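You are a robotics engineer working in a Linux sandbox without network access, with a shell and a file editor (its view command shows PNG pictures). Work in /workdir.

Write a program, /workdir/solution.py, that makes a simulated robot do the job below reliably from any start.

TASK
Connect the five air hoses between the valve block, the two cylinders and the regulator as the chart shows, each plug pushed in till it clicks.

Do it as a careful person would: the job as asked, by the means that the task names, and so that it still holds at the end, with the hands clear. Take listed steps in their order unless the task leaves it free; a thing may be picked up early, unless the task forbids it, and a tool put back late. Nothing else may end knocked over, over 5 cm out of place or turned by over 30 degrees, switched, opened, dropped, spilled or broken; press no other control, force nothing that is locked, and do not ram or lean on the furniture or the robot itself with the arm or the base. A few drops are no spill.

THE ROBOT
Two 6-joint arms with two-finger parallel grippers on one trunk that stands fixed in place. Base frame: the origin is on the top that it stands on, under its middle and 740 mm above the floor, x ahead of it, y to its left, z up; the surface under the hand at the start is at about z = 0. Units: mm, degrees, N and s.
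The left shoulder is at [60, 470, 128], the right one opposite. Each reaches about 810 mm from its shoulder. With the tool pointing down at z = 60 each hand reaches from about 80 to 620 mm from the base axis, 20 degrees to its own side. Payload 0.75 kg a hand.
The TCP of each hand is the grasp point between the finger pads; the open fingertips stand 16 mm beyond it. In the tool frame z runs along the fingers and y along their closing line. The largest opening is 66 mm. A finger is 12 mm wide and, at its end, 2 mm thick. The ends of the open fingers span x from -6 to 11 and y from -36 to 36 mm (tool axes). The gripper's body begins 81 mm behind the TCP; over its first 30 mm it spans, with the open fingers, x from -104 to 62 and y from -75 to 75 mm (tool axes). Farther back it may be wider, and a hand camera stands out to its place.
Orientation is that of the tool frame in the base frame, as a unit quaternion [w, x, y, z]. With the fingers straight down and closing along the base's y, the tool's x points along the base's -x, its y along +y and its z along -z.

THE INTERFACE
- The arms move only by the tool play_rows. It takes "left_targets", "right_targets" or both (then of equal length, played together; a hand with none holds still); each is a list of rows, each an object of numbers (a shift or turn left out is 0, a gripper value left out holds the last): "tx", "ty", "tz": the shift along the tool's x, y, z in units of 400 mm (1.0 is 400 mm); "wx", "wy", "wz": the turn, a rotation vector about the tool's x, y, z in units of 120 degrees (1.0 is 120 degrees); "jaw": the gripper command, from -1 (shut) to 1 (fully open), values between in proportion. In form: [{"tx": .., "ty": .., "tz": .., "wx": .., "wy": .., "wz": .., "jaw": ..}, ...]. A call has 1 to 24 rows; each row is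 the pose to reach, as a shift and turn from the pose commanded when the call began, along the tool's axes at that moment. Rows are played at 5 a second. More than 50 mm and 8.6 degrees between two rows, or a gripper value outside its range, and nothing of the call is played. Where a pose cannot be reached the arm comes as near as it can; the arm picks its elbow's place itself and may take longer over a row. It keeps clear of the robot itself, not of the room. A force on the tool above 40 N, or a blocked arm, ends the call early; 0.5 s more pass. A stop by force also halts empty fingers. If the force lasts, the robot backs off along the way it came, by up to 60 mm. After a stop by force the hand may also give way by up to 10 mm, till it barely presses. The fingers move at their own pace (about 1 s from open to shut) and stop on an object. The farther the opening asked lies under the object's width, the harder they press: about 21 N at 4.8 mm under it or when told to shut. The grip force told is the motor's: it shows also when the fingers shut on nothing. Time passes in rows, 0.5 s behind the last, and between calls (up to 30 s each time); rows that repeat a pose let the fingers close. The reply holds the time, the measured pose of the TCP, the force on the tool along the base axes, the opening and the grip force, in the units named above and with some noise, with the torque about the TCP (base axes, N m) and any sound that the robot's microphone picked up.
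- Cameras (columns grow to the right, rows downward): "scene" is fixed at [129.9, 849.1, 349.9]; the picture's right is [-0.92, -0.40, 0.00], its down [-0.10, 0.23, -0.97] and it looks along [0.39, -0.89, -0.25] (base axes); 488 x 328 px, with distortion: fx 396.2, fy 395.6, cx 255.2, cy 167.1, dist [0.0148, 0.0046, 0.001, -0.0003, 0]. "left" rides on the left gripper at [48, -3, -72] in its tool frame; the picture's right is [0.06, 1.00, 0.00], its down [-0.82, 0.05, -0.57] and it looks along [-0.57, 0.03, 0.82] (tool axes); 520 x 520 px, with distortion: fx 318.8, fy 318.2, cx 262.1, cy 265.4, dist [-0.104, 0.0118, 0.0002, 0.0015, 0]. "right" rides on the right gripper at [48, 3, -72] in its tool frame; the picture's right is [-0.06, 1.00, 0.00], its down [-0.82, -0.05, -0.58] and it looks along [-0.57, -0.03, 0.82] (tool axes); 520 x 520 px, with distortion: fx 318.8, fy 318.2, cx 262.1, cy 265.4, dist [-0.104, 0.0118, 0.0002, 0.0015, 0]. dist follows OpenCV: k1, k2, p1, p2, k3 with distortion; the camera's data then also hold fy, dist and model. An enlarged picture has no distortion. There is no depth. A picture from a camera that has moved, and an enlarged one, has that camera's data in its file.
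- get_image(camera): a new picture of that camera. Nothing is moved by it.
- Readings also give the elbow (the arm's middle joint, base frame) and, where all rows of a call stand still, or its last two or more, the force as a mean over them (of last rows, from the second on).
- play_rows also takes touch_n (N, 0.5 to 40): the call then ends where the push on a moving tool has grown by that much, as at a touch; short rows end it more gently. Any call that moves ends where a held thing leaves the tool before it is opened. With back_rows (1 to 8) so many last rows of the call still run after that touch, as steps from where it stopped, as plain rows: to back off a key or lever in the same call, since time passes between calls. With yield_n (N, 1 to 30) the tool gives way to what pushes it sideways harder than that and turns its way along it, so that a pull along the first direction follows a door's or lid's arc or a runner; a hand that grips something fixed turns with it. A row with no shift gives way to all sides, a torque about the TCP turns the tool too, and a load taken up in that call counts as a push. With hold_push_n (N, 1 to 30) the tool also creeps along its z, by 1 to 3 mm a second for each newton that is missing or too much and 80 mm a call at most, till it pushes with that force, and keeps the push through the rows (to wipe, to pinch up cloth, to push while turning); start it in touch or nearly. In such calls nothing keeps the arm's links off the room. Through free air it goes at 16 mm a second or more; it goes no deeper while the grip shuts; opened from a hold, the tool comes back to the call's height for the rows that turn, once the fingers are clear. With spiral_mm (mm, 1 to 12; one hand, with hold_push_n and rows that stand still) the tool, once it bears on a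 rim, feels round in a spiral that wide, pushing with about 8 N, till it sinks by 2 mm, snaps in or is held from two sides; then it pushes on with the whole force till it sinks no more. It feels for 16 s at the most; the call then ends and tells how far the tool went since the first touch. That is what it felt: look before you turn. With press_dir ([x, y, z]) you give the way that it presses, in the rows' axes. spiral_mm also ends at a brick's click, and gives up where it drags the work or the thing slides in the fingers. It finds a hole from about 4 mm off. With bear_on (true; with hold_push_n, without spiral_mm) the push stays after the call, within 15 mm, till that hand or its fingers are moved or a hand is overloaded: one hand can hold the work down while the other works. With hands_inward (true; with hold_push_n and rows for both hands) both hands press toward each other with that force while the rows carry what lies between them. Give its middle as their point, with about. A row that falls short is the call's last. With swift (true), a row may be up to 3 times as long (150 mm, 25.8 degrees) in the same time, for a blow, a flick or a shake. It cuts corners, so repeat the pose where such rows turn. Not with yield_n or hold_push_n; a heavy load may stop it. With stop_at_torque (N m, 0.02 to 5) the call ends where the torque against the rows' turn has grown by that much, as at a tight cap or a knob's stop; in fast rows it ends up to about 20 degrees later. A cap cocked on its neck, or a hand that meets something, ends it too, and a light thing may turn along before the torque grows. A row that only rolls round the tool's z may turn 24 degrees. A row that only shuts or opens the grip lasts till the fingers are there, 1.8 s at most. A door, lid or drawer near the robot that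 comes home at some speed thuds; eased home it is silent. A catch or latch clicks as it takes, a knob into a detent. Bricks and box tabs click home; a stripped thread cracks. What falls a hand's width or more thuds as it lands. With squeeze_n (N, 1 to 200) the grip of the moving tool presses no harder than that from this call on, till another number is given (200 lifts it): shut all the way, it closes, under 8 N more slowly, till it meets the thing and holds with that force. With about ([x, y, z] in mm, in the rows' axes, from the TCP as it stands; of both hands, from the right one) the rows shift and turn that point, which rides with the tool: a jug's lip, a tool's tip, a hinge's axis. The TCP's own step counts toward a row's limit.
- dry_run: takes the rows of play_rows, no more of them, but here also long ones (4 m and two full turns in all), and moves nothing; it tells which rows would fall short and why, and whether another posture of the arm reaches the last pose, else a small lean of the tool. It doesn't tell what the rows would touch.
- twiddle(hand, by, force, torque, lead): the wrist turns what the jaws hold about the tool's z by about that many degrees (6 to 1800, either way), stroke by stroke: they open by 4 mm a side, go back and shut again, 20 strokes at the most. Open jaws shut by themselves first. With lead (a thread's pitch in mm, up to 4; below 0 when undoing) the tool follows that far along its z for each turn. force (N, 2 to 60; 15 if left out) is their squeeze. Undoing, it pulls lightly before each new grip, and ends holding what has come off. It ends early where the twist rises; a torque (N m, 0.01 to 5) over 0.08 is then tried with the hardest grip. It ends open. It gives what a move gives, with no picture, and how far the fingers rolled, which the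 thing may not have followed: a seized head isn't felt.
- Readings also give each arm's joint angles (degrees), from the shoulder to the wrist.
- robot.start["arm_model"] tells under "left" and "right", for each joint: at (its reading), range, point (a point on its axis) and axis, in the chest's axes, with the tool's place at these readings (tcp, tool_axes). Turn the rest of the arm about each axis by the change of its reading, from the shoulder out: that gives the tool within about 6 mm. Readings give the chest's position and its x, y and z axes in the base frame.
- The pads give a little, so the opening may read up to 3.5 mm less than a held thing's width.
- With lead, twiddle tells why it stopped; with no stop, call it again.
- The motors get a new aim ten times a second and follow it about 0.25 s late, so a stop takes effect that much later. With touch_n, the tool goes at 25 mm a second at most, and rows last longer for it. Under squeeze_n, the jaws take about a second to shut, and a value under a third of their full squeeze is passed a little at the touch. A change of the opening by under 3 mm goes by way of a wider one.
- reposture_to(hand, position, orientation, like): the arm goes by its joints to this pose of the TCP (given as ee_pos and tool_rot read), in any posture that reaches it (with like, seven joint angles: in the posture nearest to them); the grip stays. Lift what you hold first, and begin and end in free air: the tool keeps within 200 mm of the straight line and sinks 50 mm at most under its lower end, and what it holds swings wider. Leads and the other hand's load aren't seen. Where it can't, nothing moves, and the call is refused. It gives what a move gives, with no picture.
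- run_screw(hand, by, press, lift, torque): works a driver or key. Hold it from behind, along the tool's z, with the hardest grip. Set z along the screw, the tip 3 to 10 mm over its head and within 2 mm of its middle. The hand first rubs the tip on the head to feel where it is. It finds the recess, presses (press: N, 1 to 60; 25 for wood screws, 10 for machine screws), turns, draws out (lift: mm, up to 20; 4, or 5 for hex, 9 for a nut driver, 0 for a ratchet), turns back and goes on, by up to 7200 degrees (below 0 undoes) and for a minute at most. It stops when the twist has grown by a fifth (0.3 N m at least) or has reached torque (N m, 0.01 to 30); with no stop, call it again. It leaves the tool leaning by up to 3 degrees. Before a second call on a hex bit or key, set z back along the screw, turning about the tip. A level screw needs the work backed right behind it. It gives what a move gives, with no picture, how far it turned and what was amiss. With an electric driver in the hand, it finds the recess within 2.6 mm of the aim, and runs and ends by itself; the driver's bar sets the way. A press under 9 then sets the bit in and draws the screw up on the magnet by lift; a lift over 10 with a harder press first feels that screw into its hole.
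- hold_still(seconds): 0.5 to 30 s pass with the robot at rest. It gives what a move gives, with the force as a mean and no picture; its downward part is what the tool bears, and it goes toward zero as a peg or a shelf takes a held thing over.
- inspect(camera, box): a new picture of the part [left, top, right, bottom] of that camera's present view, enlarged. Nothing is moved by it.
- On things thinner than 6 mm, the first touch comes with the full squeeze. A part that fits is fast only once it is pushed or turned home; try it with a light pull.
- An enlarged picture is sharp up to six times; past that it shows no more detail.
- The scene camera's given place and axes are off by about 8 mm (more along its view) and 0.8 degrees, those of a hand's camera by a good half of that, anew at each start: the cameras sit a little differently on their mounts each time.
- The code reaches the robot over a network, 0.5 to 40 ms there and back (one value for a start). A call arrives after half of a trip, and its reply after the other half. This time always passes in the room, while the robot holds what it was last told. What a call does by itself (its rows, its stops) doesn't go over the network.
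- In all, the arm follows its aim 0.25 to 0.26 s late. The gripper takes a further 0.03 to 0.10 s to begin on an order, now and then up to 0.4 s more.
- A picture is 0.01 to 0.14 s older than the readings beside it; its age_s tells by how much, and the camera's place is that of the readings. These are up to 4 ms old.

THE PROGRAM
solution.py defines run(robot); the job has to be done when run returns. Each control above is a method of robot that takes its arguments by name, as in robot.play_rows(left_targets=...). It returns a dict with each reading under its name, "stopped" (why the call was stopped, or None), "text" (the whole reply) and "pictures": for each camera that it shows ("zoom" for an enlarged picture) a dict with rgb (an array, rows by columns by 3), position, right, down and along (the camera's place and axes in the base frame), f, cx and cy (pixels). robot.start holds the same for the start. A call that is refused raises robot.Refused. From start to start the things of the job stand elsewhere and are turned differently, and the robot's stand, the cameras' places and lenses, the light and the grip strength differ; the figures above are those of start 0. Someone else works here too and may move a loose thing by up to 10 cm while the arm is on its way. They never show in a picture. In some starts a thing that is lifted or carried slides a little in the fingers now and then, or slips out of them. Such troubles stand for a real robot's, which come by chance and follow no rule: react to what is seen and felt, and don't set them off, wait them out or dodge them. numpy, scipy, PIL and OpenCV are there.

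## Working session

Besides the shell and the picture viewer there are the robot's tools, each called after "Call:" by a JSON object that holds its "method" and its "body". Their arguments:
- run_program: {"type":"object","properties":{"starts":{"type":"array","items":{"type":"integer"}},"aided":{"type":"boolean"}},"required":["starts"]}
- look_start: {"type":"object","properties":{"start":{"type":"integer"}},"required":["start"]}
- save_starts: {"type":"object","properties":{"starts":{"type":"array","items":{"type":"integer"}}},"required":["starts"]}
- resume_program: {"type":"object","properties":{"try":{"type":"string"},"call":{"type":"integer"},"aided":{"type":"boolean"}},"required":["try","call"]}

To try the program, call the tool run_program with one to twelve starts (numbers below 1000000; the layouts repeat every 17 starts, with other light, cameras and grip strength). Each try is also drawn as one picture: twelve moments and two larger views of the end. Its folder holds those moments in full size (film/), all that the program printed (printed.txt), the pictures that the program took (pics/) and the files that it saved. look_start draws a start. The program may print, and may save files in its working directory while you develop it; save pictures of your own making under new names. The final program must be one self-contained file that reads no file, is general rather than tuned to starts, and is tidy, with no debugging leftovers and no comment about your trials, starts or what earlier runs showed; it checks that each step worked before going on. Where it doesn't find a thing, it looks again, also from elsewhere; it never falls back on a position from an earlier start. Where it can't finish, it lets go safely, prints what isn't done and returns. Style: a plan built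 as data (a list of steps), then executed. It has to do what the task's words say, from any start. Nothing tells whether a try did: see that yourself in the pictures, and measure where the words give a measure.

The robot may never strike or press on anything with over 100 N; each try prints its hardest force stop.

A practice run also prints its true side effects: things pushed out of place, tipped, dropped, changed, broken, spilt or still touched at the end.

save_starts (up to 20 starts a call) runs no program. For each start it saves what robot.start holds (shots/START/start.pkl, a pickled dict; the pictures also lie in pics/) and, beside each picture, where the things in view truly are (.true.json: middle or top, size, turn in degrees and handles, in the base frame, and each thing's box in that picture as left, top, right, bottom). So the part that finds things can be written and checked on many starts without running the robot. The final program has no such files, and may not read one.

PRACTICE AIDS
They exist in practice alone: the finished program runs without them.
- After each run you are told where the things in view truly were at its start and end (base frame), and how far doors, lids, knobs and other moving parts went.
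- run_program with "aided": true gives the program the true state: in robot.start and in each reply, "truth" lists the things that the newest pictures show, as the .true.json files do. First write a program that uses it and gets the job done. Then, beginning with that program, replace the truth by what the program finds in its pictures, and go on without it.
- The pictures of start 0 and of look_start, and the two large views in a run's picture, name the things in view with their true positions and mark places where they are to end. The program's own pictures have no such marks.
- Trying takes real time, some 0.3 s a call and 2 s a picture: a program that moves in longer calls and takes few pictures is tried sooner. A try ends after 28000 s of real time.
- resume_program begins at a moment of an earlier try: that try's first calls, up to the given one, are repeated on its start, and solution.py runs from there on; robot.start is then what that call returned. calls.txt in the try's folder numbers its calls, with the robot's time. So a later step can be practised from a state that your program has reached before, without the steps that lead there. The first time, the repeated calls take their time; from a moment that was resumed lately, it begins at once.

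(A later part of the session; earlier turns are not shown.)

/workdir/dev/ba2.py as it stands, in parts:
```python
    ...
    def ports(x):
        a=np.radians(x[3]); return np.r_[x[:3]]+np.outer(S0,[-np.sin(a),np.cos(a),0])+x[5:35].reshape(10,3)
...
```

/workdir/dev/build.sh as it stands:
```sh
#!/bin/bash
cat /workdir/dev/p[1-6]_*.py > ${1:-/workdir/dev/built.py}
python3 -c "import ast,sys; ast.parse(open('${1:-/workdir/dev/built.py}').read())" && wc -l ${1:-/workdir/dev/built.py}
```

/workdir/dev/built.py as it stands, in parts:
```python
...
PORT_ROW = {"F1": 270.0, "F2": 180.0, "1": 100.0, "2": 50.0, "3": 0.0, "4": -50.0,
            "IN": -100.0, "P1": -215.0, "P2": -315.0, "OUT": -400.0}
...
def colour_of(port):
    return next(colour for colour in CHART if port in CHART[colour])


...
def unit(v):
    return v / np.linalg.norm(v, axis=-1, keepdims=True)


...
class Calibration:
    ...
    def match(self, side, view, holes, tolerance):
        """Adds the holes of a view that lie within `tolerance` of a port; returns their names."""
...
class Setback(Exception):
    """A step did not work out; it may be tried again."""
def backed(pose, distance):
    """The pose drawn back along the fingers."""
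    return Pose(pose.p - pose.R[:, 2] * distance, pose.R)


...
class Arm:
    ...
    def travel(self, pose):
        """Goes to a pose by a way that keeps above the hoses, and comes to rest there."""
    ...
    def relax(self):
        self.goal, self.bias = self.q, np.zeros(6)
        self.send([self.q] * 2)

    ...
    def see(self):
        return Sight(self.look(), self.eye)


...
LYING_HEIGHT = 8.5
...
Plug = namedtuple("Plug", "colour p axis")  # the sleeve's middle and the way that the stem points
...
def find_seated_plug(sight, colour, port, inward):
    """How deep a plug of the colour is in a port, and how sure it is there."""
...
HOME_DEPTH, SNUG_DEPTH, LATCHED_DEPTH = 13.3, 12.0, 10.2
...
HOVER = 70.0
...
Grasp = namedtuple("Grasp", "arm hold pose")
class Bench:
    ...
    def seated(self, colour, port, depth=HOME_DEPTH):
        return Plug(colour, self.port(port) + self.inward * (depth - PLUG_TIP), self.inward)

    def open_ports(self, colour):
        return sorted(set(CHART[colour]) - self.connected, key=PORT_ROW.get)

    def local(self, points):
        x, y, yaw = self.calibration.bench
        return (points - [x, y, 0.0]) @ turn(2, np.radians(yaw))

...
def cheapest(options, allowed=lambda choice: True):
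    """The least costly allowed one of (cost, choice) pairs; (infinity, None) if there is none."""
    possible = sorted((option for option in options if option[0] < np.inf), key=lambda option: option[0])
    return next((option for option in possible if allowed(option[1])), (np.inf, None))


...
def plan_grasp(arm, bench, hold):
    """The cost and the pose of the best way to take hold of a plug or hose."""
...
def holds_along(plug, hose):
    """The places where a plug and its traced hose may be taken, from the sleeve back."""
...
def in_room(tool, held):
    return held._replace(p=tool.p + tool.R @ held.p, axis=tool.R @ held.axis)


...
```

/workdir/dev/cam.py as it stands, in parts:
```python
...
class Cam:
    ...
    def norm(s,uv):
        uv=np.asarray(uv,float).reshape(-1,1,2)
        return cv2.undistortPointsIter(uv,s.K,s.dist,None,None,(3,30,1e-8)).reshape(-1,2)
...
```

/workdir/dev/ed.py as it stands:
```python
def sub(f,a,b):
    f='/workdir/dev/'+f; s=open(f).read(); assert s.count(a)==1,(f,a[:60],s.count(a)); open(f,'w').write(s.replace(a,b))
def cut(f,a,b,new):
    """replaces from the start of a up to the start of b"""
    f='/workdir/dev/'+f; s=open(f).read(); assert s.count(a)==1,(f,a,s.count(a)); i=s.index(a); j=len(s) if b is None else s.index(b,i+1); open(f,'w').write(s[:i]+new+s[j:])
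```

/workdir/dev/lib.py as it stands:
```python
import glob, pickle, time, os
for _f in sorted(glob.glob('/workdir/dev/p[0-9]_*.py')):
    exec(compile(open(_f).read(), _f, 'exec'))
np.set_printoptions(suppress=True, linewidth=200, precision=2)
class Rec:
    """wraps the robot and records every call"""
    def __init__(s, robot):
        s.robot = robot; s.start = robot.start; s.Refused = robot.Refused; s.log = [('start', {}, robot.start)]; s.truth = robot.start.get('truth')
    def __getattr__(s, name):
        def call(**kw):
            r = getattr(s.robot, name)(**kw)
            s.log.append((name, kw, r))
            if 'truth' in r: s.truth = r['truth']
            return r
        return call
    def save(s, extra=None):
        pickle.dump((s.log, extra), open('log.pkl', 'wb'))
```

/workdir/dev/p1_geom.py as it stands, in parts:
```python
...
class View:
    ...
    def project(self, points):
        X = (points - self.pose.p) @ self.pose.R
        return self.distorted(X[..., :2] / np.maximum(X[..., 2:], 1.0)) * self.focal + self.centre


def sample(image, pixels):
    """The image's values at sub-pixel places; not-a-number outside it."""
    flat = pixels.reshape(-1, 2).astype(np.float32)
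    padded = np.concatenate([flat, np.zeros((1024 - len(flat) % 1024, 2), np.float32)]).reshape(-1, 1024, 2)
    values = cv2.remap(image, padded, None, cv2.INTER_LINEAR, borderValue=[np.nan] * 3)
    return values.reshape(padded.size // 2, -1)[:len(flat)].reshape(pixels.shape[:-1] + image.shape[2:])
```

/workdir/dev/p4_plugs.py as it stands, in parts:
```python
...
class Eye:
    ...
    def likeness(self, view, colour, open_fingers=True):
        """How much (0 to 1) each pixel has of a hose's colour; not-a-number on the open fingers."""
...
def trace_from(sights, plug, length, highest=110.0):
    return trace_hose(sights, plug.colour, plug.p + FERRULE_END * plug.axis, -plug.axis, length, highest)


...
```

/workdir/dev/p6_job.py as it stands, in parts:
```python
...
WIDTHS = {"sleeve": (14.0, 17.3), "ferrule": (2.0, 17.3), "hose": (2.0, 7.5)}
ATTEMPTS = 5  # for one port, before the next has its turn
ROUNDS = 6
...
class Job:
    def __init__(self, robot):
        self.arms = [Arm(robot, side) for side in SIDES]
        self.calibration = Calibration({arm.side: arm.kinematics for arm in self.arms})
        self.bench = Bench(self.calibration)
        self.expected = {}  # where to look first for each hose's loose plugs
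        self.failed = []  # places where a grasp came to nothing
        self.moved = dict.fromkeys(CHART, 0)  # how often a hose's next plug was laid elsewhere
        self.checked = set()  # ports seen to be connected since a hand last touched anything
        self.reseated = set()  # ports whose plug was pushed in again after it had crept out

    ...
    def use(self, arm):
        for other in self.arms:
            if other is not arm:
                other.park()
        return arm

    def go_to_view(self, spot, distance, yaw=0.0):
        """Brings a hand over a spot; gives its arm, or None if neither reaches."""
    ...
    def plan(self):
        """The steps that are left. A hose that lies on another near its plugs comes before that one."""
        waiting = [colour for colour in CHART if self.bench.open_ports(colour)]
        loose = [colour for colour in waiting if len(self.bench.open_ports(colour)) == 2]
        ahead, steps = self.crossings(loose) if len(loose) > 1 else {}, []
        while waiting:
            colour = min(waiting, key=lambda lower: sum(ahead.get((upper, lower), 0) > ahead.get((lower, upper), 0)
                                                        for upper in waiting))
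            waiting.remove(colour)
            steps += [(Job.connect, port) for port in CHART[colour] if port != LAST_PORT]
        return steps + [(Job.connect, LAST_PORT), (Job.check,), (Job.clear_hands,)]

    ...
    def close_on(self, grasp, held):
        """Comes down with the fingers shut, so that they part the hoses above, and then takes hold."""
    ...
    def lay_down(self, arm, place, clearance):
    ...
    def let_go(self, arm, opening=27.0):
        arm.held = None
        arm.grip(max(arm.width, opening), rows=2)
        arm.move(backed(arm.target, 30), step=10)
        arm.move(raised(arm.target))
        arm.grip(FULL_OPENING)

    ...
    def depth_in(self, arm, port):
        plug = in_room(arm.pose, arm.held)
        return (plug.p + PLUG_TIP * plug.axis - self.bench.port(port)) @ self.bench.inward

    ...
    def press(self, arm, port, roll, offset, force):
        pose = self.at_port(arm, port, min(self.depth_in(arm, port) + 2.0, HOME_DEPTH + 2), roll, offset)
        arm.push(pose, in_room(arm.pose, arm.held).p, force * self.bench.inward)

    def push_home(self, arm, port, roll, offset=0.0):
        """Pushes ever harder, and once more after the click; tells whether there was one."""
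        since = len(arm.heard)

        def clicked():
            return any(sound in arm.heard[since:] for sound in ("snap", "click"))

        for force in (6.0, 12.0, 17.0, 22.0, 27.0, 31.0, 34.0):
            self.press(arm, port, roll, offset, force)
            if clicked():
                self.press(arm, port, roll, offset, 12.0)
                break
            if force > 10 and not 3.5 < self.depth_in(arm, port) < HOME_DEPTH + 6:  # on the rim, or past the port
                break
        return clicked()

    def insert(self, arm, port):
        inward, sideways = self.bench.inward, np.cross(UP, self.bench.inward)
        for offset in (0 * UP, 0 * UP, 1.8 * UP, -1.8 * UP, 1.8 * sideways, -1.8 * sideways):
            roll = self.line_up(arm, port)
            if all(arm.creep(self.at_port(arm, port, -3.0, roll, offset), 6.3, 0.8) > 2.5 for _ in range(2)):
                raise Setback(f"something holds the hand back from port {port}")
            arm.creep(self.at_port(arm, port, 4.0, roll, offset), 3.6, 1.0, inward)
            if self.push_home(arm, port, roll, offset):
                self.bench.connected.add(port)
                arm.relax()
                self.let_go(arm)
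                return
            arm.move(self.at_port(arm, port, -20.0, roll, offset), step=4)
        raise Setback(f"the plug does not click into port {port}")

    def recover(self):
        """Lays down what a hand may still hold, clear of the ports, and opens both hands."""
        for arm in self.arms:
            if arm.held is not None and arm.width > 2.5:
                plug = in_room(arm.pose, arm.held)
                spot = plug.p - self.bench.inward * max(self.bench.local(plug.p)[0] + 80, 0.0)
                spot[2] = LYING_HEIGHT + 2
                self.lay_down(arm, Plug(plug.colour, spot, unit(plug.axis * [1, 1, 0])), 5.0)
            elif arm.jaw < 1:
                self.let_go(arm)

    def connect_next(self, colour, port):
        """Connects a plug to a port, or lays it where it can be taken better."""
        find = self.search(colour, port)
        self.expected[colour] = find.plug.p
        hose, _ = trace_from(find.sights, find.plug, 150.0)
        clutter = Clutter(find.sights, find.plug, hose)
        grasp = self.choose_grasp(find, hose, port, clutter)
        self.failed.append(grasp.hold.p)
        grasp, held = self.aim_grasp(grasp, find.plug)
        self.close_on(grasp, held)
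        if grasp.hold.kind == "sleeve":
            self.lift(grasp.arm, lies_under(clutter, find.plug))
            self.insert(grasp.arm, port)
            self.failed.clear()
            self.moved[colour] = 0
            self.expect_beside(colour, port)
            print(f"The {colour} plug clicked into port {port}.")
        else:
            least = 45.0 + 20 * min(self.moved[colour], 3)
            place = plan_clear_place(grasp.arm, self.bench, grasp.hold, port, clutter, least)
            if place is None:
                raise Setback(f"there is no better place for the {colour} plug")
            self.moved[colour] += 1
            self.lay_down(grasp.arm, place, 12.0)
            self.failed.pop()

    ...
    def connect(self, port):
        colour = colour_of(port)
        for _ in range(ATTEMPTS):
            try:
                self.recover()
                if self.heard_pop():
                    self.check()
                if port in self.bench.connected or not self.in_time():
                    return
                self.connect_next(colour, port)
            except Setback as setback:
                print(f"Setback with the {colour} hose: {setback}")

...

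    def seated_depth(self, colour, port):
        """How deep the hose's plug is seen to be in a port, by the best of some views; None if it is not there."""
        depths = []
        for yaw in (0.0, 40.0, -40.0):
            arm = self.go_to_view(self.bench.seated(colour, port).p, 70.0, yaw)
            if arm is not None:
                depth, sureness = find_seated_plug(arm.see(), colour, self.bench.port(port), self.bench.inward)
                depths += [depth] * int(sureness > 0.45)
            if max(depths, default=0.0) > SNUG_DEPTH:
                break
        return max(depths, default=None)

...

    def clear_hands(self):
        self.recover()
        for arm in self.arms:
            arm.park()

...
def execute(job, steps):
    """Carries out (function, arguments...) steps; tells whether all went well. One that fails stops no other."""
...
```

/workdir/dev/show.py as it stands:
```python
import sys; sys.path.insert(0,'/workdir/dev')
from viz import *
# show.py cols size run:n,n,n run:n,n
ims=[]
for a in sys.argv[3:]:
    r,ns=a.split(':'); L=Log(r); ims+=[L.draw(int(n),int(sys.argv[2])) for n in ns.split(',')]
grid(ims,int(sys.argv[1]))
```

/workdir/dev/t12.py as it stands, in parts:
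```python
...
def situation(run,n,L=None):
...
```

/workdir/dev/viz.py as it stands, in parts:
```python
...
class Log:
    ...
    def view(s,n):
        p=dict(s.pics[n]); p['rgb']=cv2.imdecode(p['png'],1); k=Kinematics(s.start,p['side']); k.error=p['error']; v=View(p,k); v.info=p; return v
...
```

```bash
cd /workdir; cat dev/viz.py | head -60; python3 - <<'E'
import sys; sys.path.insert(0,'/workdir/dev')
from viz import *
L=Log('022_start3410')
print([n for n in L.pics if 40<n<70 or 440<n<530])
E
ls runs/022_start3410 runs/022_start3410/film | head -40
```

```text
from lib import *
def load004(s):
    log=pickle.load(open(f'/workdir/runs/004_start{s}/log.pkl','rb')); err,bench=pickle.load(open('/workdir/dev/cal004.pkl','rb'))[s]
    st=log[0]['r']; kin={k:Kinematics(st,k) for k in SIDES}
    for k in kin: kin[k].error=err[k]
    views={k:[View(e['r']['pictures'][k],kin[k]) for e in log if e['kind']=='pic' and e['cam']==k] for k in SIDES}
    return st,views,bench
def crop(view,like,plug,half=32,S=260,ferrule=False,label=''):
    c=view.project(plug.p); r=half*view.focal[0]/view.depth(plug.p); k=S/(2*r)
    M=np.array([[-k,0,S/2+k*c[0]],[0,-k,S/2+k*c[1]]])
    a=cv2.warpAffine(view.rgb[...,::-1],M,(S,S),flags=cv2.INTER_CUBIC); b=cv2.cvtColor(cv2.warpAffine((np.clip(np.nan_to_num(like,nan=.2)/1.3,0,1)*255).astype(np.uint8),M,(S,S)),cv2.COLOR_GRAY2BGR)
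    o=outline(view,plug.p,plug.axis); px=o.pixels[o.shown]; e,_,f,_=find_edges(like,o,1.0)
    for im in (a,b):
        for p in px: cv2.circle(im,tuple(np.round((M@[*p,1])*16).astype(int).tolist()),20,(255,0,255),-1,cv2.LINE_AA,4)
    for p in e[f]: cv2.circle(b,tuple(np.round((M@[*p,1])*16).astype(int).tolist()),20,(0,200,0),-1,cv2.LINE_AA,4)
    cv2.putText(a,label,(2,12),0,0.42,(255,255,0),1)
    return np.vstack([a,b])
def grid(ims,cols,name='/workdir/v/m.png'):
    ims=list(ims)
    while len(ims)%cols: ims.append(np.zeros_like(ims[0]))
    cv2.imwrite(name,np.vstack([np.hstack(ims[i:i+cols]) for i in range(0,len(ims),cols)]))
class Log:
    def __init__(s,run):
        f=f'/workdir/runs/{run}/log.pkl'; s.start,s.pics,s.tab=pickle.load(open(f,'rb'))
    def view(s,n):
        p=dict(s.pics[n]); p['rgb']=cv2.imdecode(p['png'],1); k=Kinematics(s.start,p['side']); k.error=p['error']; v=View(p,k); v.info=p; return v
    def eye(s,side):
        e=Eye.__new__(Eye); e.table,e.fingers=s.tab[side]; return e
    def draw(s,n,S=390,marks=True):
        n=max(k for k in s.pics if k<=n); v=s.view(n); im=v.rgb[...,::-1].copy()
        if marks:
            for p,sh in v.info.get('found',[]):
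                o=outline(v,p[1],p[2])
                for q in o.pixels[o.shown]: cv2.circle(im,tuple(np.round(q*16).astype(int).tolist()),18,(255,0,255),-1,cv2.LINE_AA,4)
        im=cv2.resize(np.rot90(im,2).copy(),(S,S),interpolation=cv2.INTER_AREA); cv2.putText(im,str(n),(3,14),0,.5,(255,0,255),1); return im
    def sight(s,n):
        v=s.view(n); return Sight(v,s.eye(v.info['side']))
[42, 44, 46, 48, 51, 53, 56, 59, 61, 63, 65, 453, 455, 457, 459, 461, 463, 465, 468, 470, 472, 475, 477, 479, 481, 501, 504, 506, 508, 510, 529]
runs/022_start3410:
calls.txt
events.pkl
film
film.png
log.pkl
pics
printed.txt
solution.py
trace.txt

runs/022_start3410/film:
00_0s.png
01_34s.png
02_76s.png
03_164s.png
04_238s.png
05_332s.png
06_457s.png
07_633s.png
08_864s.png
09_1011s.png
10_1181s.png
11_1345s.png
```

```bash
cd /workdir; python3 dev/show.py 4 390 022_start3410:56,59,61,63,461,463,465,468,475,481,501,508
```

```text
(no output)
```

View /workdir/v/m.png

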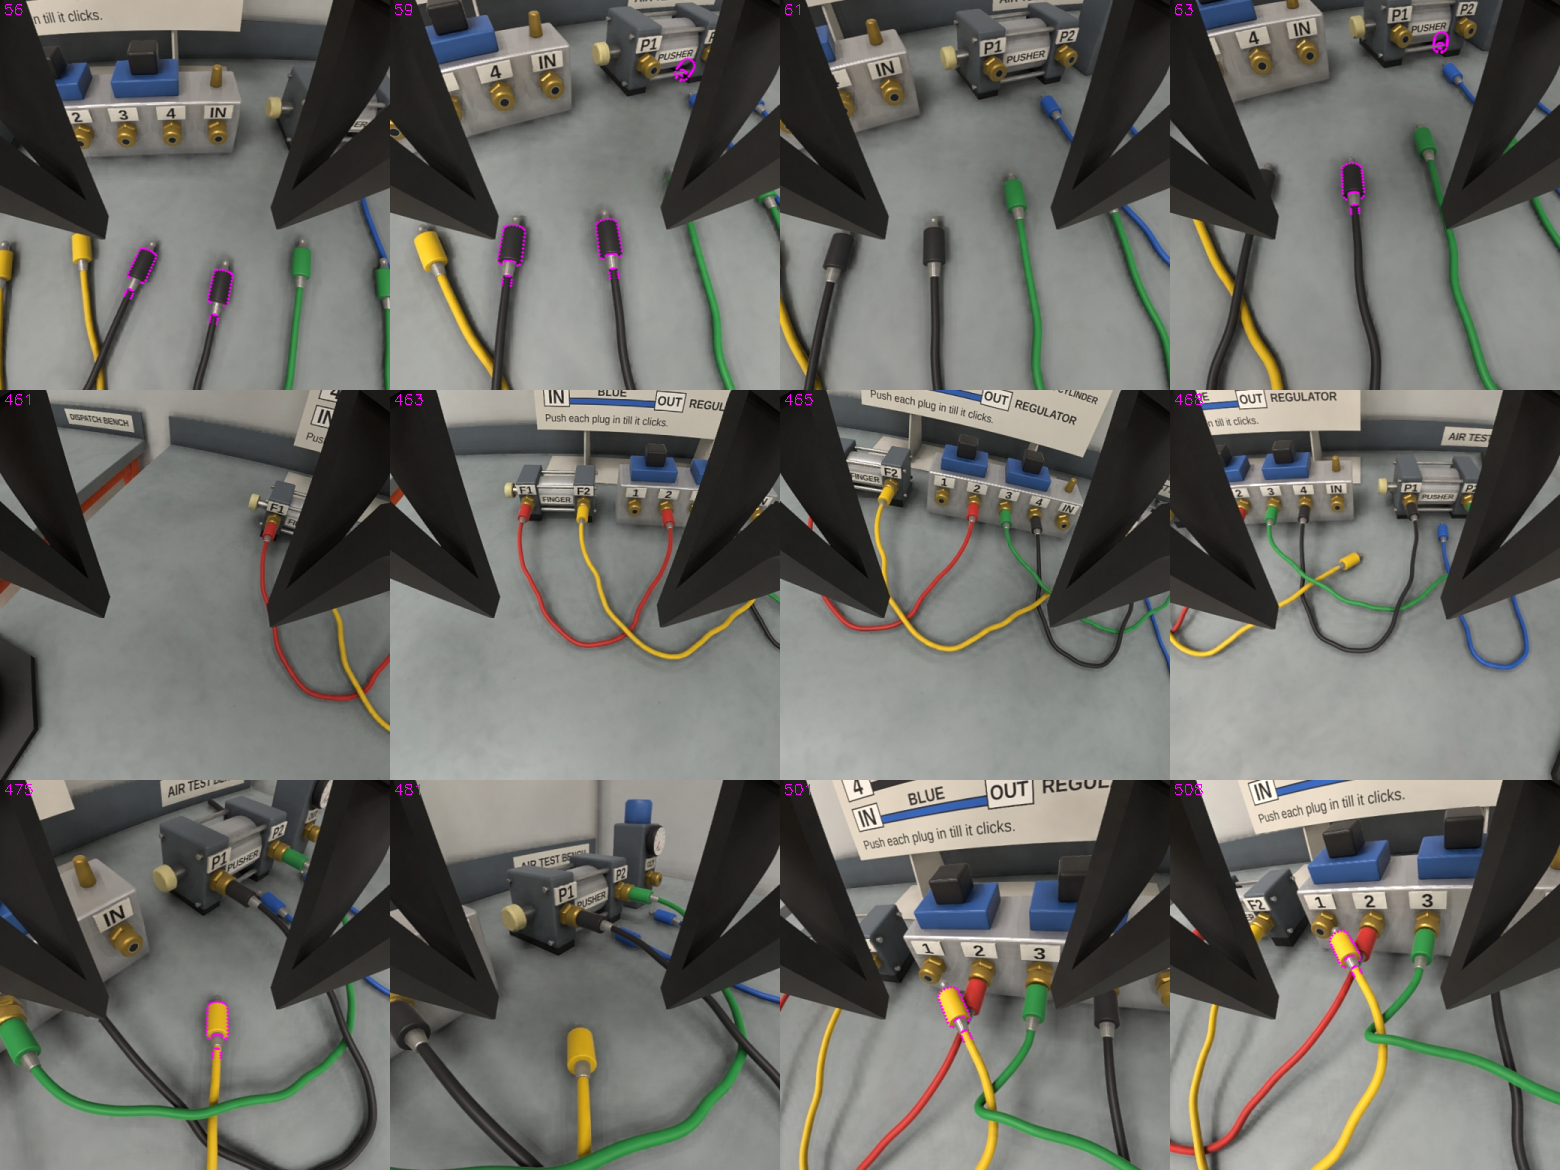

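```bash
cd /workdir; cat dev/t12.py dev/lib.py; python3 - <<'E'
import sys; sys.path.insert(0,'/workdir/dev')
from ed import *
f='p6_job.py'
sub(f,'''ATTEMPTS = 5 ''','''PUSHES = (6.0, 12.0, 17.0, 22.0, 27.0, 31.0, 34.0)  # newtons; a latched plug slides home under the first four
ATTEMPTS = 5 ''')
sub(f,'''        self.reseated = set()  # ports whose plug was pushed in again after it had crept out''',
 '''        self.reseated = set()  # ports whose plug was pushed in again since a hose was last handled''')
cut(f,'    def push_home(','    def insert(','''    def push_home(self, arm, port, roll, offset=0.0, forces=PUSHES):
        """Pushes ever harder, and once more after the click, from which on the port counts as connected."""
        since = len(arm.heard)
        for force in forces:
            try:
                self.press(arm, port, roll, offset, force)
            finally:
                clicked = any(sound in arm.heard[since:] for sound in ("snap", "click"))
                self.bench.connected.update([port] * clicked)
            if clicked:
                self.press(arm, port, roll, offset, 12.0)
            if clicked or force > 10 and not 3.5 < self.depth_in(arm, port) < HOME_DEPTH + 6:  # on the rim, or past it
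                break

''')
sub(f,'''            if self.push_home(arm, port, roll, offset):
                self.bench.connected.add(port)
''','''            self.push_home(arm, port, roll, offset)
            if port in self.bench.connected:
''')
cut(f,'    def recover(','    def connect_next(','''    def recover(self):
        """Opens both hands; a loose plug that one may still hold is first laid down clear of the ports."""
        for arm in self.arms:
            plug = in_room(arm.pose, arm.held) if arm.held is not None and arm.width > 2.5 else None
            if plug and all(np.linalg.norm(self.bench.seated(plug.colour, port).p - plug.p) > 12
                            for port in self.bench.connected):
                spot = plug.p - self.bench.inward * max(self.bench.local(plug.p)[0] + 80, 0.0)
                spot[2] = LYING_HEIGHT + 2
                self.lay_down(arm, Plug(plug.colour, spot, unit(plug.axis * [1, 1, 0])), 5.0)
            elif arm.jaw < 1:
                self.let_go(arm)

''')
sub(f,'''        self.failed.append(grasp.hold.p)
''','''        self.failed.append(grasp.hold.p)
        self.reseated.clear()
''')
sub(f,'''                    self.check()
''','''                    self.check(LATCHED_DEPTH)
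''')
sub(f,'''(Job.check,), (Job.clear_hands,)]''','''(Job.check, SNUG_DEPTH), (Job.clear_hands,)]''')
cut(f,'    def seated_depth(','    def clear_hands(','''    def seated_depth(self, colour, port, enough):
        """How deep the hose's plug is seen to be in a port, by the best of some views; None if it is not there."""
        depths = []
        for yaw in (0.0, 40.0, -40.0):
            arm = self.go_to_view(self.bench.seated(colour, port).p, 70.0, yaw)
            if arm is not None:
                depth, sureness = find_seated_plug(arm.see(), colour, self.bench.port(port), self.bench.inward)
                depths += [depth] * int(sureness > 0.45)
            if max(depths, default=0.0) > enough:
                break
        return max(depths, default=None)

    def reseat(self, port, depth):
        """Takes a plug that sticks out of its port and pushes it home."""
        plug = self.bench.seated(colour_of(port), port, depth)
        hold = holds_along(plug, [])[0]
        self.reseated.add(port)
        self.bench.connected.remove(port)
        _, grasp = cheapest((cost, Grasp(arm, hold, pose)) for arm in self.arms
                            for cost, pose in [plan_grasp(arm, self.bench, hold)])
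        self.bench.connected.add(port)
        if grasp is None:
            raise Setback(f"the plug in port {port} gives no grasp")
        arm = self.use(grasp.arm)
        arm.travel(backed(grasp.pose, HOVER))
        self.close_on(grasp, plug)
        self.push_home(arm, port, 0.0, forces=PUSHES[:4] if depth > LATCHED_DEPTH else PUSHES)
        arm.relax()
        self.let_go(arm)

    def check(self, least):
        """Looks at each connected port; a plug that is not so deep in it is pushed home, or else counts as loose."""
        self.recover()
        self.checked.clear()
        for arm in self.arms:
            arm.heard = ""
        for port in sorted(self.bench.connected, key=PORT_ROW.get, reverse=True):
            colour, enough = colour_of(port), LATCHED_DEPTH if port in self.reseated else least
            depth = self.seated_depth(colour, port, enough)
            if depth is None:
                print(f"The {colour} plug has come out of port {port}.")
                self.bench.connected.remove(port)
                self.expected[colour] = self.bench.port(port) - 50 * self.bench.inward
            elif depth > enough:
                self.checked.add(port)
            else:
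                print(f"The {colour} plug is not home in port {port}.")
                execute(self, [(Job.reseat, port, depth), (Job.recover,)])

''')
E
dev/build.sh; awk 'length>120' dev/built.py; grep -n "seated" runs/022_start3410/trace.txt | head -5; grep -n "press" runs/022_start3410/trace.txt | sed -n '48,75p' | cut -c1-150
```

```text
# costs of grasp options: t12.py run:n ...
import sys,re
from viz import *
full={c[:3]:c for c in CHART}
class Fake:
    Refused=Exception
    def __init__(s,start): s.start=start
def situation(run,n,L=None):
    L=L or Log(run); T=open(f'/workdir/runs/{run}/trace.txt').read().split('\n')
    job=Job(Fake(L.start)); conn=set()
    for i,l in enumerate(T):
        m=re.match(r'The \w+ plug clicked into port (\w+)',l)
        if m: conn.add(m[1])
        m=re.match(r'The \w+ plug is not home in port (\w+)',l)
        if m: conn.discard(m[1])
        m=re.match(rf'#\[{n}\] (\w+) ([-\d,]+) ([-\d,]+)',l)
        if m: break
    port=next(x for x in T[i:] if x.startswith('+ >')).split()[1][1:]
    ns=sorted(k for k in L.pics if k<=n)[-3:]
    for a in job.arms:
        a.kinematics.error=L.pics[max(k for k in L.pics if k<=n and L.pics[k]['side']==a.side)]['error']; a.parked=a.side!=L.pics[n]['side']
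    job.calibration.bench=L.pics[n]['bench']; job.bench.connected=conn
    p=Plug(full[m[1]],np.array(eval(m[2]),float),direction(*np.array(eval(m[3]),float)))
    return job,Find(p,True,[L.sight(k) for k in ns]),port
if __name__=='__main__':
  for a in sys.argv[1:]:
    run,n=a.split(':'); job,find,port=situation(run,int(n))
    hose,_=trace_from(find.sights,find.plug,150.); cl=Clutter(find.sights,find.plug,hose)
    print(a,port,'overlaid',overlaid(find.sights,find.plug),'under',lies_under(cl,find.plug))
    for h in holds_along(find.plug,hose)[:7]:
        cs=[]
        for arm in job.arms:
            c,p=plan_grasp(arm,job.bench,h); ci=plan_insertion(arm,job.bench,in_tool(p,find.plug),port)[0] if p is not None and h.kind=='sleeve' else 0
            cs.append(f'{c:.1f}+{ci:.1f}')
        print('   ',h.kind,round(h.behind),'crowd %.1f'%crowding(cl,h),*cs)
import glob, pickle, time, os
for _f in sorted(glob.glob('/workdir/dev/p[0-9]_*.py')):
    exec(compile(open(_f).read(), _f, 'exec'))
np.set_printoptions(suppress=True, linewidth=200, precision=2)
class Rec:
    """wraps the robot and records every call"""
    def __init__(s, robot):
        s.robot = robot; s.start = robot.start; s.Refused = robot.Refused; s.log = [('start', {}, robot.start)]; s.truth = robot.start.get('truth')
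    def __getattr__(s, name):
        def call(**kw):
            r = getattr(s.robot, name)(**kw)
            s.log.append((name, kw, r))
            if 'truth' in r: s.truth = r['truth']
            return r
        return call
    def save(s, extra=None):
        pickle.dump((s.log, extra), open('log.pkl', 'wb'))
1749 /workdir/dev/built.py
346:  [529] seated red depth 13.9 share 0.82 
348:  [531] seated yellow depth 13.9 share 0.84 
350:# [533] seated red depth 11.7 share 0.89 
353:# [536] seated red depth 11.0 share 0.84 
355:# [538] seated red depth 11.3 share 0.91 
394:    [594] press 17.0 depth 13.6 err [-1.7, 1.0, -0.0] [0.0, -0.1, 0.4] F [-26.3, -4.7, 2.9] w 15.7
395:    [595] press 22.0 depth 13.9 err [-1.4, 1.0, -0.0] [-0.1, -0.1, 0.5] F [-32.0, -5.9, 4.5] w 15.7
396:    [596] press 27.0 depth 15.8 err [0.4, 1.1, 0.4] [0.0, -0.5, 0.4] F [-32.8, -5.1, 2.4] w 15.7
397:    [597] press 31.0 depth 16.5 err [1.1, 0.8, 0.5] [0.0, -0.6, 0.4] F [-34.3, -5.6, -0.2] w 15.7
398:    [598] press 34.0 depth 17.7 err [2.3, 1.0, 0.5] [-0.0, -0.7, 0.7] F [-32.3, -4.8, -2.6] w 15.7
419:    [643] press 6.0 depth 4.1 err [-0.8, 0.4, -0.4] [0.3, -0.2, 0.0] F [-9.2, 6.0, -0.5] w 15.4
420:    [644] press 12.0 depth 7.0 err [0.8, 0.3, -0.6] [0.4, -0.4, -0.4] F [-11.0, 8.4, -3.0] w 15.4
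421:    [645] press 17.0 depth 8.7 err [-0.4, 0.0, -0.5] [0.5, -0.6, -0.4] F [-15.4, 11.0, -2.6] w 15.4
423:    [646] press 22.0 depth 14.0 err [3.0, -0.1, -0.3] [0.8, -1.2, -0.6] F [-14.4, 5.1, -1.1] w 15.4
424:    [647] press 12.0 depth 14.1 err [-1.3, -0.0, -0.0] [0.5, -0.6, 0.2] F [-19.8, 16.4, -0.3] w 15.4
460:    [714] press 6.0 depth 7.8 err [1.6, 0.1, 0.4] [0.0, -0.3, 0.0] F [-10.4, 0.3, -0.3] w 15.9
461:    [715] press 12.0 depth 10.0 err [0.2, -0.1, 0.3] [-0.1, -0.1, 0.0] F [-18.0, 0.7, 1.8] w 15.9
463:    [716] press 17.0 depth 13.7 err [1.6, -0.0, 0.2] [0.2, -0.3, -0.3] F [-17.6, 1.2, -2.1] w 15.9
464:    [717] press 12.0 depth 14.0 err [-1.4, 0.1, 0.1] [0.0, -0.2, -0.2] F [-24.4, -0.1, 3.8] w 15.9
500:    [780] press 6.0 depth 6.4 err [1.4, 0.1, 0.1] [-0.3, -0.3, 0.3] F [-8.2, -7.3, -0.8] w 15.5
501:    [781] press 12.0 depth 8.5 err [0.0, 0.2, 0.0] [-0.4, -0.2, 0.4] F [-15.8, -10.8, -1.2] w 15.5
503:    [782] press 17.0 depth 11.9 err [1.3, -0.1, -0.1] [-0.6, -0.3, 0.6] F [-16.7, -10.8, -1.1] w 15.5
504:    [783] press 12.0 depth 13.3 err [-0.7, 0.3, 0.1] [-0.5, -0.2, 0.5] F [-17.9, -12.6, -0.3] w 15.5
580:    [899] press 6.0 depth 4.5 err [-0.3, -0.2, -0.0] [-0.1, -0.1, -0.2] F [-11.6, -11.6, -0.4] w 15.3
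581:    [900] press 12.0 depth 8.1 err [1.5, -0.0, -0.3] [-0.2, -0.6, -0.1] F [-15.8, -14.9, -2.9] w 15.3
582:    [901] press 17.0 depth 9.6 err [-0.7, 0.1, -0.3] [-0.4, -0.7, 0.1] F [-19.2, -14.7, -0.6] w 15.3
584:    [902] press 22.0 depth 13.5 err [1.8, -0.1, -0.4] [-0.7, -1.1, 0.5] F [-16.9, -11.6, -3.4] w 15.3
585:    [903] press 12.0 depth 13.9 err [-1.6, 0.0, -0.3] [-0.5, -0.8, 0.2] F [-15.5, -11.9, -0.2] w 15.3
```

```bash
cd /workdir; grep -n "PUSHES\|def check\|def reseat" dev/p6_job.py; cat > dev/t13.py <<'E'
# for each sleeve grasp: where the plug's hose passes under connected hoses, and how far the carry doubles back
import sys,re,glob
from t12 import *
from multiprocessing import Pool
def one(run):
    L=Log(run); T=open(f'/workdir/runs/{run}/trace.txt').read().split('\n'); out=[]
    for i,l in enumerate(T):
        m=re.match(r'#\[(\d+)\] \w+ [-\d,]+ [-\d,]+$',l)
        if not m: continue
        nxt=next((x for x in T[i+1:] if x.startswith(('+ >','#['))),'')
        if not nxt.startswith('+ >'): continue
        try: job,find,port=situation(run,int(m[1]),L)
        except Exception as e: continue
        full=[c for c in CHART if not job.bench.open_ports(c)]
        if not full: continue
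        hose,_=trace_from(find.sights,find.plug,200.)
        if len(hose)<4: continue
        fine=np.linspace(hose[:-1],hose[1:],4,endpoint=False,axis=1).reshape(-1,3); res=[]
        for c in full:
            v=[]
            for s in find.sights:
                px=s.view.project(fine); v.append(np.where(np.isnan(sample(s.unseen,px)),np.nan,(sample(s.hoses[c],px)>0.6)&(sample(s.likeness[find.plug.colour],px)<0.3)))
            v=np.array(v); hit=[np.flatnonzero(x>0) for x in v]
            if sum(len(h)>0 for h in hit)>=1:
                k=int(np.median(np.concatenate(hit)))//4; k=min(max(k,1),len(hose)-2); way=unit((hose[k-1]-hose[k+1])*[1,1,0]); to=(job.bench.port(port)-40*job.bench.inward-hose[k])*[1,1,0]
                res.append(f"{c[:3]}@{[round(h.mean()*1.5+23.5) if len(h) else None for h in hit]} ang {np.degrees(np.arccos(way@unit(to))):.0f} d {np.linalg.norm(to):.0f}")
        j=next(k for k in range(i,len(T)) if T[k]==nxt); e=next((k for k in range(j+1,len(T)) if T[k].startswith('#[')),len(T)); seg='\n'.join(T[j:e])
        if res: out.append(f"{run} {l[1:]} {nxt[2:22]} len{len(hose)*6} {res} {'STOP' if 'stopped stopped' in seg else ''}{'POP' if 'heard pop' in seg else ''}")
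    return out
if __name__=='__main__':
    runs=[r.split('/')[-1] for p in sys.argv[1:] for r in sorted(glob.glob(f'/workdir/runs/{p}'))]
    with Pool(4) as P:
        for o in P.imap(one,runs):
            for l in o: print(l,flush=True)
E
nproc; cd dev; OMP_NUM_THREADS=1 timeout 560 python3 t13.py '018*' '019*' '020*' '022*' > /tmp/t13.txt; wc -l /tmp/t13.txt; grep sleeve /tmp/t13.txt | cut -c1-200 | head -80
```

```text
11:PUSHES = (6.0, 12.0, 17.0, 22.0, 27.0, 31.0, 34.0)  # newtons; a latched plug slides home under the first four
325:    def push_home(self, arm, port, roll, offset=0.0, forces=PUSHES):
425:    def reseat(self, port, depth):
439:        self.push_home(arm, port, 0.0, forces=PUSHES[:4] if depth > LATCHED_DEPTH else PUSHES)
443:    def check(self, least):
2
68 /tmp/t13.txt
018_start0 [774] gre 299,-143,9 110,-1 >3 R sleeve0 c0.0 p3 len192 ['blu@[92, 92, None] ang 70 d 294'] 
018_start1 [353] yel 391,147,7 5,1 >F2 L sleeve0 c1.2 p len120 ['red@[37, 32, 32] ang 28 d 132'] 
018_start10 [460] yel 409,-172,10 -38,-9 >1 R sleeve0 c0.0 p2 len126 ['gre@[88, 87, 84] ang 102 d 179'] 
018_start10 [841] gre 383,-329,7 -55,0 >P2 R sleeve0 c0.0 p len156 ['bla@[121, None, None] ang 33 d 156'] 
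018_start15 [158] gre 397,-105,7 -5,0 >P2 R sleeve0 c0.0 p len114 ['bla@[95, None, None] ang 43 d 236'] 
018_start15 [435] red 437,166,7 -31,0 >2 L sleeve0 c0.1 p2 len120 ['yel@[None, None, 124] ang 9 d 186'] 
018_start3 [216] bla 476,-174,8 26,-1 >P1 R sleeve0 c1.1 p len120 ['gre@[None, None, 113] ang 33 d 94'] 
018_start3 [268] bla 443,-97,8 23,-1 >4 R sleeve0 c1.1 p3 len126 ['gre@[92, 94, 90] ang 9 d 137'] 
018_start4 [538] blu 446,-222,7 23,4 >IN R sleeve0 c0.8 p len120 ['gre@[30, 26, None] ang 50 d 186'] 
018_start5 [537] blu 421,-130,35 49,3 >IN R sleeve0 c0.2 p len144 ['gre@[29, 27, 26] ang 3 d 118'] 
018_start6 [208] bla 463,-30,8 17,-0 >4 R sleeve0 c0.4 p3 len126 ['gre@[None, None, 106] ang 20 d 119'] 
018_start7 [182] bla 474,-91,8 16,-0 >P1 R sleeve0 c1.3 p len120 ['gre@[None, None, 131] ang 33 d 121'] 
018_start7 [226] bla 452,-13,7 23,0 >4 R sleeve0 c1.5 p3 len126 ['gre@[100, None, 103] ang 11 d 122'] 
018_start7 [453] red 413,103,8 -52,-0 >2 L sleeve0 c0.0 p2 len126 ['yel@[47, 54, 46] ang 27 d 92'] 
018_start8 [374] yel 417,156,8 3,1 >F2 L sleeve0 c0.0 p len114 ['red@[80, 78, 78] ang 16 d 149'] 
019_start11 [196] gre 437,-171,8 28,0 >3 R sleeve0 c0.0 p2 len126 ['bla@[74, 61, None] ang 31 d 224'] 
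019_start11 [324] yel 382,117,8 26,1 >F2 L sleeve0 c0.5 p len114 ['red@[37, 33, 33] ang 7 d 139'] 
019_start12 [393] yel 403,163,8 3,1 >F2 L sleeve0 c0.0 p len126 ['red@[81, 81, 80] ang 20 d 155'] 
019_start14 [373] bla 396,-84,9 -10,-1 >P1 R sleeve0 c0.0 p len126 ['gre@[49, 53, 45] ang 53 d 169'] 
019_start14 [447] bla 438,-59,9 21,-1 >4 R sleeve0 c0.0 p3 len120 ['gre@[None, None, 106] ang 10 d 87'] 
019_start16 [455] gre 450,-214,8 22,-0 >3 R sleeve0 c0.0 p2 len114 ['bla@[None, None, 92] ang 44 d 218'] 
019_start17 [688] blu 387,-162,9 -95,-0 >OUT R sleeve0 c0.0  len174 ['bla@[158, None, None] ang 55 d 343'] 
019_start27 [712] blu 394,-328,8 20,0 >IN R sleeve0 c1.0 p len132 ['gre@[28, 25, None] ang 50 d 189'] 
019_start28 [236] gre 438,-170,8 29,-1 >3 R sleeve0 c0.0 p2 len114 ['bla@[76, 62, None] ang 34 d 224'] 
019_start28 [360] yel 382,118,8 26,0 >F2 L sleeve0 c0.5 p len120 ['red@[36, 34, 33] ang 2 d 139'] 
019_start30 [511] gre 372,-98,19 59,-3 >3 R sleeve0 c1.7 p2 len156 ['bla@[None, 114, None] ang 11 d 176'] 
020_start1701 [362] yel 389,146,8 5,0 >F2 L sleeve0 c1.2 p len126 ['red@[37, 33, 33] ang 30 d 134'] 
020_start1737 [173] bla 474,-174,7 29,-0 >P1 R sleeve0 c1.5 p len120 ['gre@[None, None, 110] ang 34 d 92'] 
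020_start1737 [215] bla 442,-97,8 23,-1 >4 R sleeve0 c1.0 p3 len120 ['gre@[92, None, 89] ang 16 d 136'] 
020_start1755 [536] blu 445,-222,7 23,0 >IN R sleeve0 c1.0 p len120 ['gre@[28, 25, None] ang 48 d 187'] 
020_start1774 [229] bla 463,-30,8 16,0 >4 R sleeve0 c0.0 p3 len114 ['gre@[None, None, 108] ang 20 d 125'] 
020_start1792 [202] bla 473,-91,8 16,0 >P1 R sleeve0 c0.8 p len120 ['gre@[None, None, 129] ang 29 d 122'] 
020_start1792 [243] bla 448,-14,9 24,-0 >4 R sleeve0 c1.1 p3 len138 ['gre@[101, 106, 100] ang 16 d 125'] 
020_start1810 [360] yel 418,156,8 3,0 >F2 L sleeve0 c0.0 p len114 ['red@[81, 80, 81] ang 26 d 148'] 
020_start1828 [511] blu 478,-124,10 29,-5 >IN R sleeve0 c0.0 p len126 ['bla@[86, None, None] ang 30 d 125'] 
020_start1851 [416] red 436,166,8 -30,1 >2 L sleeve0 c0.0 p2 len126 ['yel@[None, None, 126] ang 10 d 193'] 
020_start1883 [616] blu 372,-459,13 -56,-23 >IN R sleeve0 c1.2 p len192 ['gre@[None, None, 202] ang 83 d 160'] 
020_start1897 [447] yel 392,-171,10 -41,-10 >1 R sleeve0 c0.0 p2 len120 ['gre@[74, 74, 71] ang 107 d 185'] 
020_start1897 [764] bla 415,-182,12 12,-19 >P1 R sleeve0 c0.6 p len126 ['blu@[45, 49, 43] ang 72 d 91'] 
022_start3400 [740] blu 406,-338,9 -18,1 >IN R sleeve0 c0.1 p len204 ['gre@[188, 210, 207] ang 81 d 168'] STOPPOP
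022_start3400 [865] bla 437,-184,8 -18,2 >P1 R sleeve0 c0.0 p len132 ['gre@[90, 83, 80] ang 5 d 111', 'blu@[45, 45, 43] ang 15 d 70'] 
022_start3401 [353] yel 388,147,8 5,0 >F2 L sleeve0 c1.4 p len120 ['red@[37, 32, 33] ang 30 d 134'] 
022_start3408 [358] yel 417,156,8 3,0 >F2 L sleeve0 c0.0 p len120 ['red@[81, 77, 78] ang 19 d 149'] 
022_start3410 [479] yel 380,-174,11 -48,-12 >1 R sleeve0 c0.0 p2 len120 ['gre@[66, 66, 64] ang 114 d 186'] STOP
022_start3413 [559] blu 409,-396,11 -3,-14 >IN R sleeve0 c0.0 p len204 ['gre@[186, None, 183] ang 81 d 167'] 
022_start3417 [682] blu 448,-303,11 -3,-14 >IN R sleeve0 c0.0 p len204 ['gre@[184, 182, 179] ang 86 d 170'] 
022_start3427 [486] yel 378,-175,11 -49,-12 >1 R sleeve0 c0.0 p2 len114 ['gre@[66, 66, 64] ang 114 d 187'] STOP
022_start3427 [813] gre 374,-174,11 -25,14 >3 R sleeve0 c1.3 p4 len204 ['bla@[73, 74, None] ang 70 d 133'] 
022_start3444 [468] yel 378,-175,10 -49,-12 >1 R sleeve0 c0.0 p2 len120 ['gre@[66, 65, 62] ang 118 d 190'] STOP
022_start3444 [834] gre 374,-371,9 -54,2 >P2 R sleeve0 c0.0 p len144 ['blu@[None, None, 140] ang 24 d 157'] 
```

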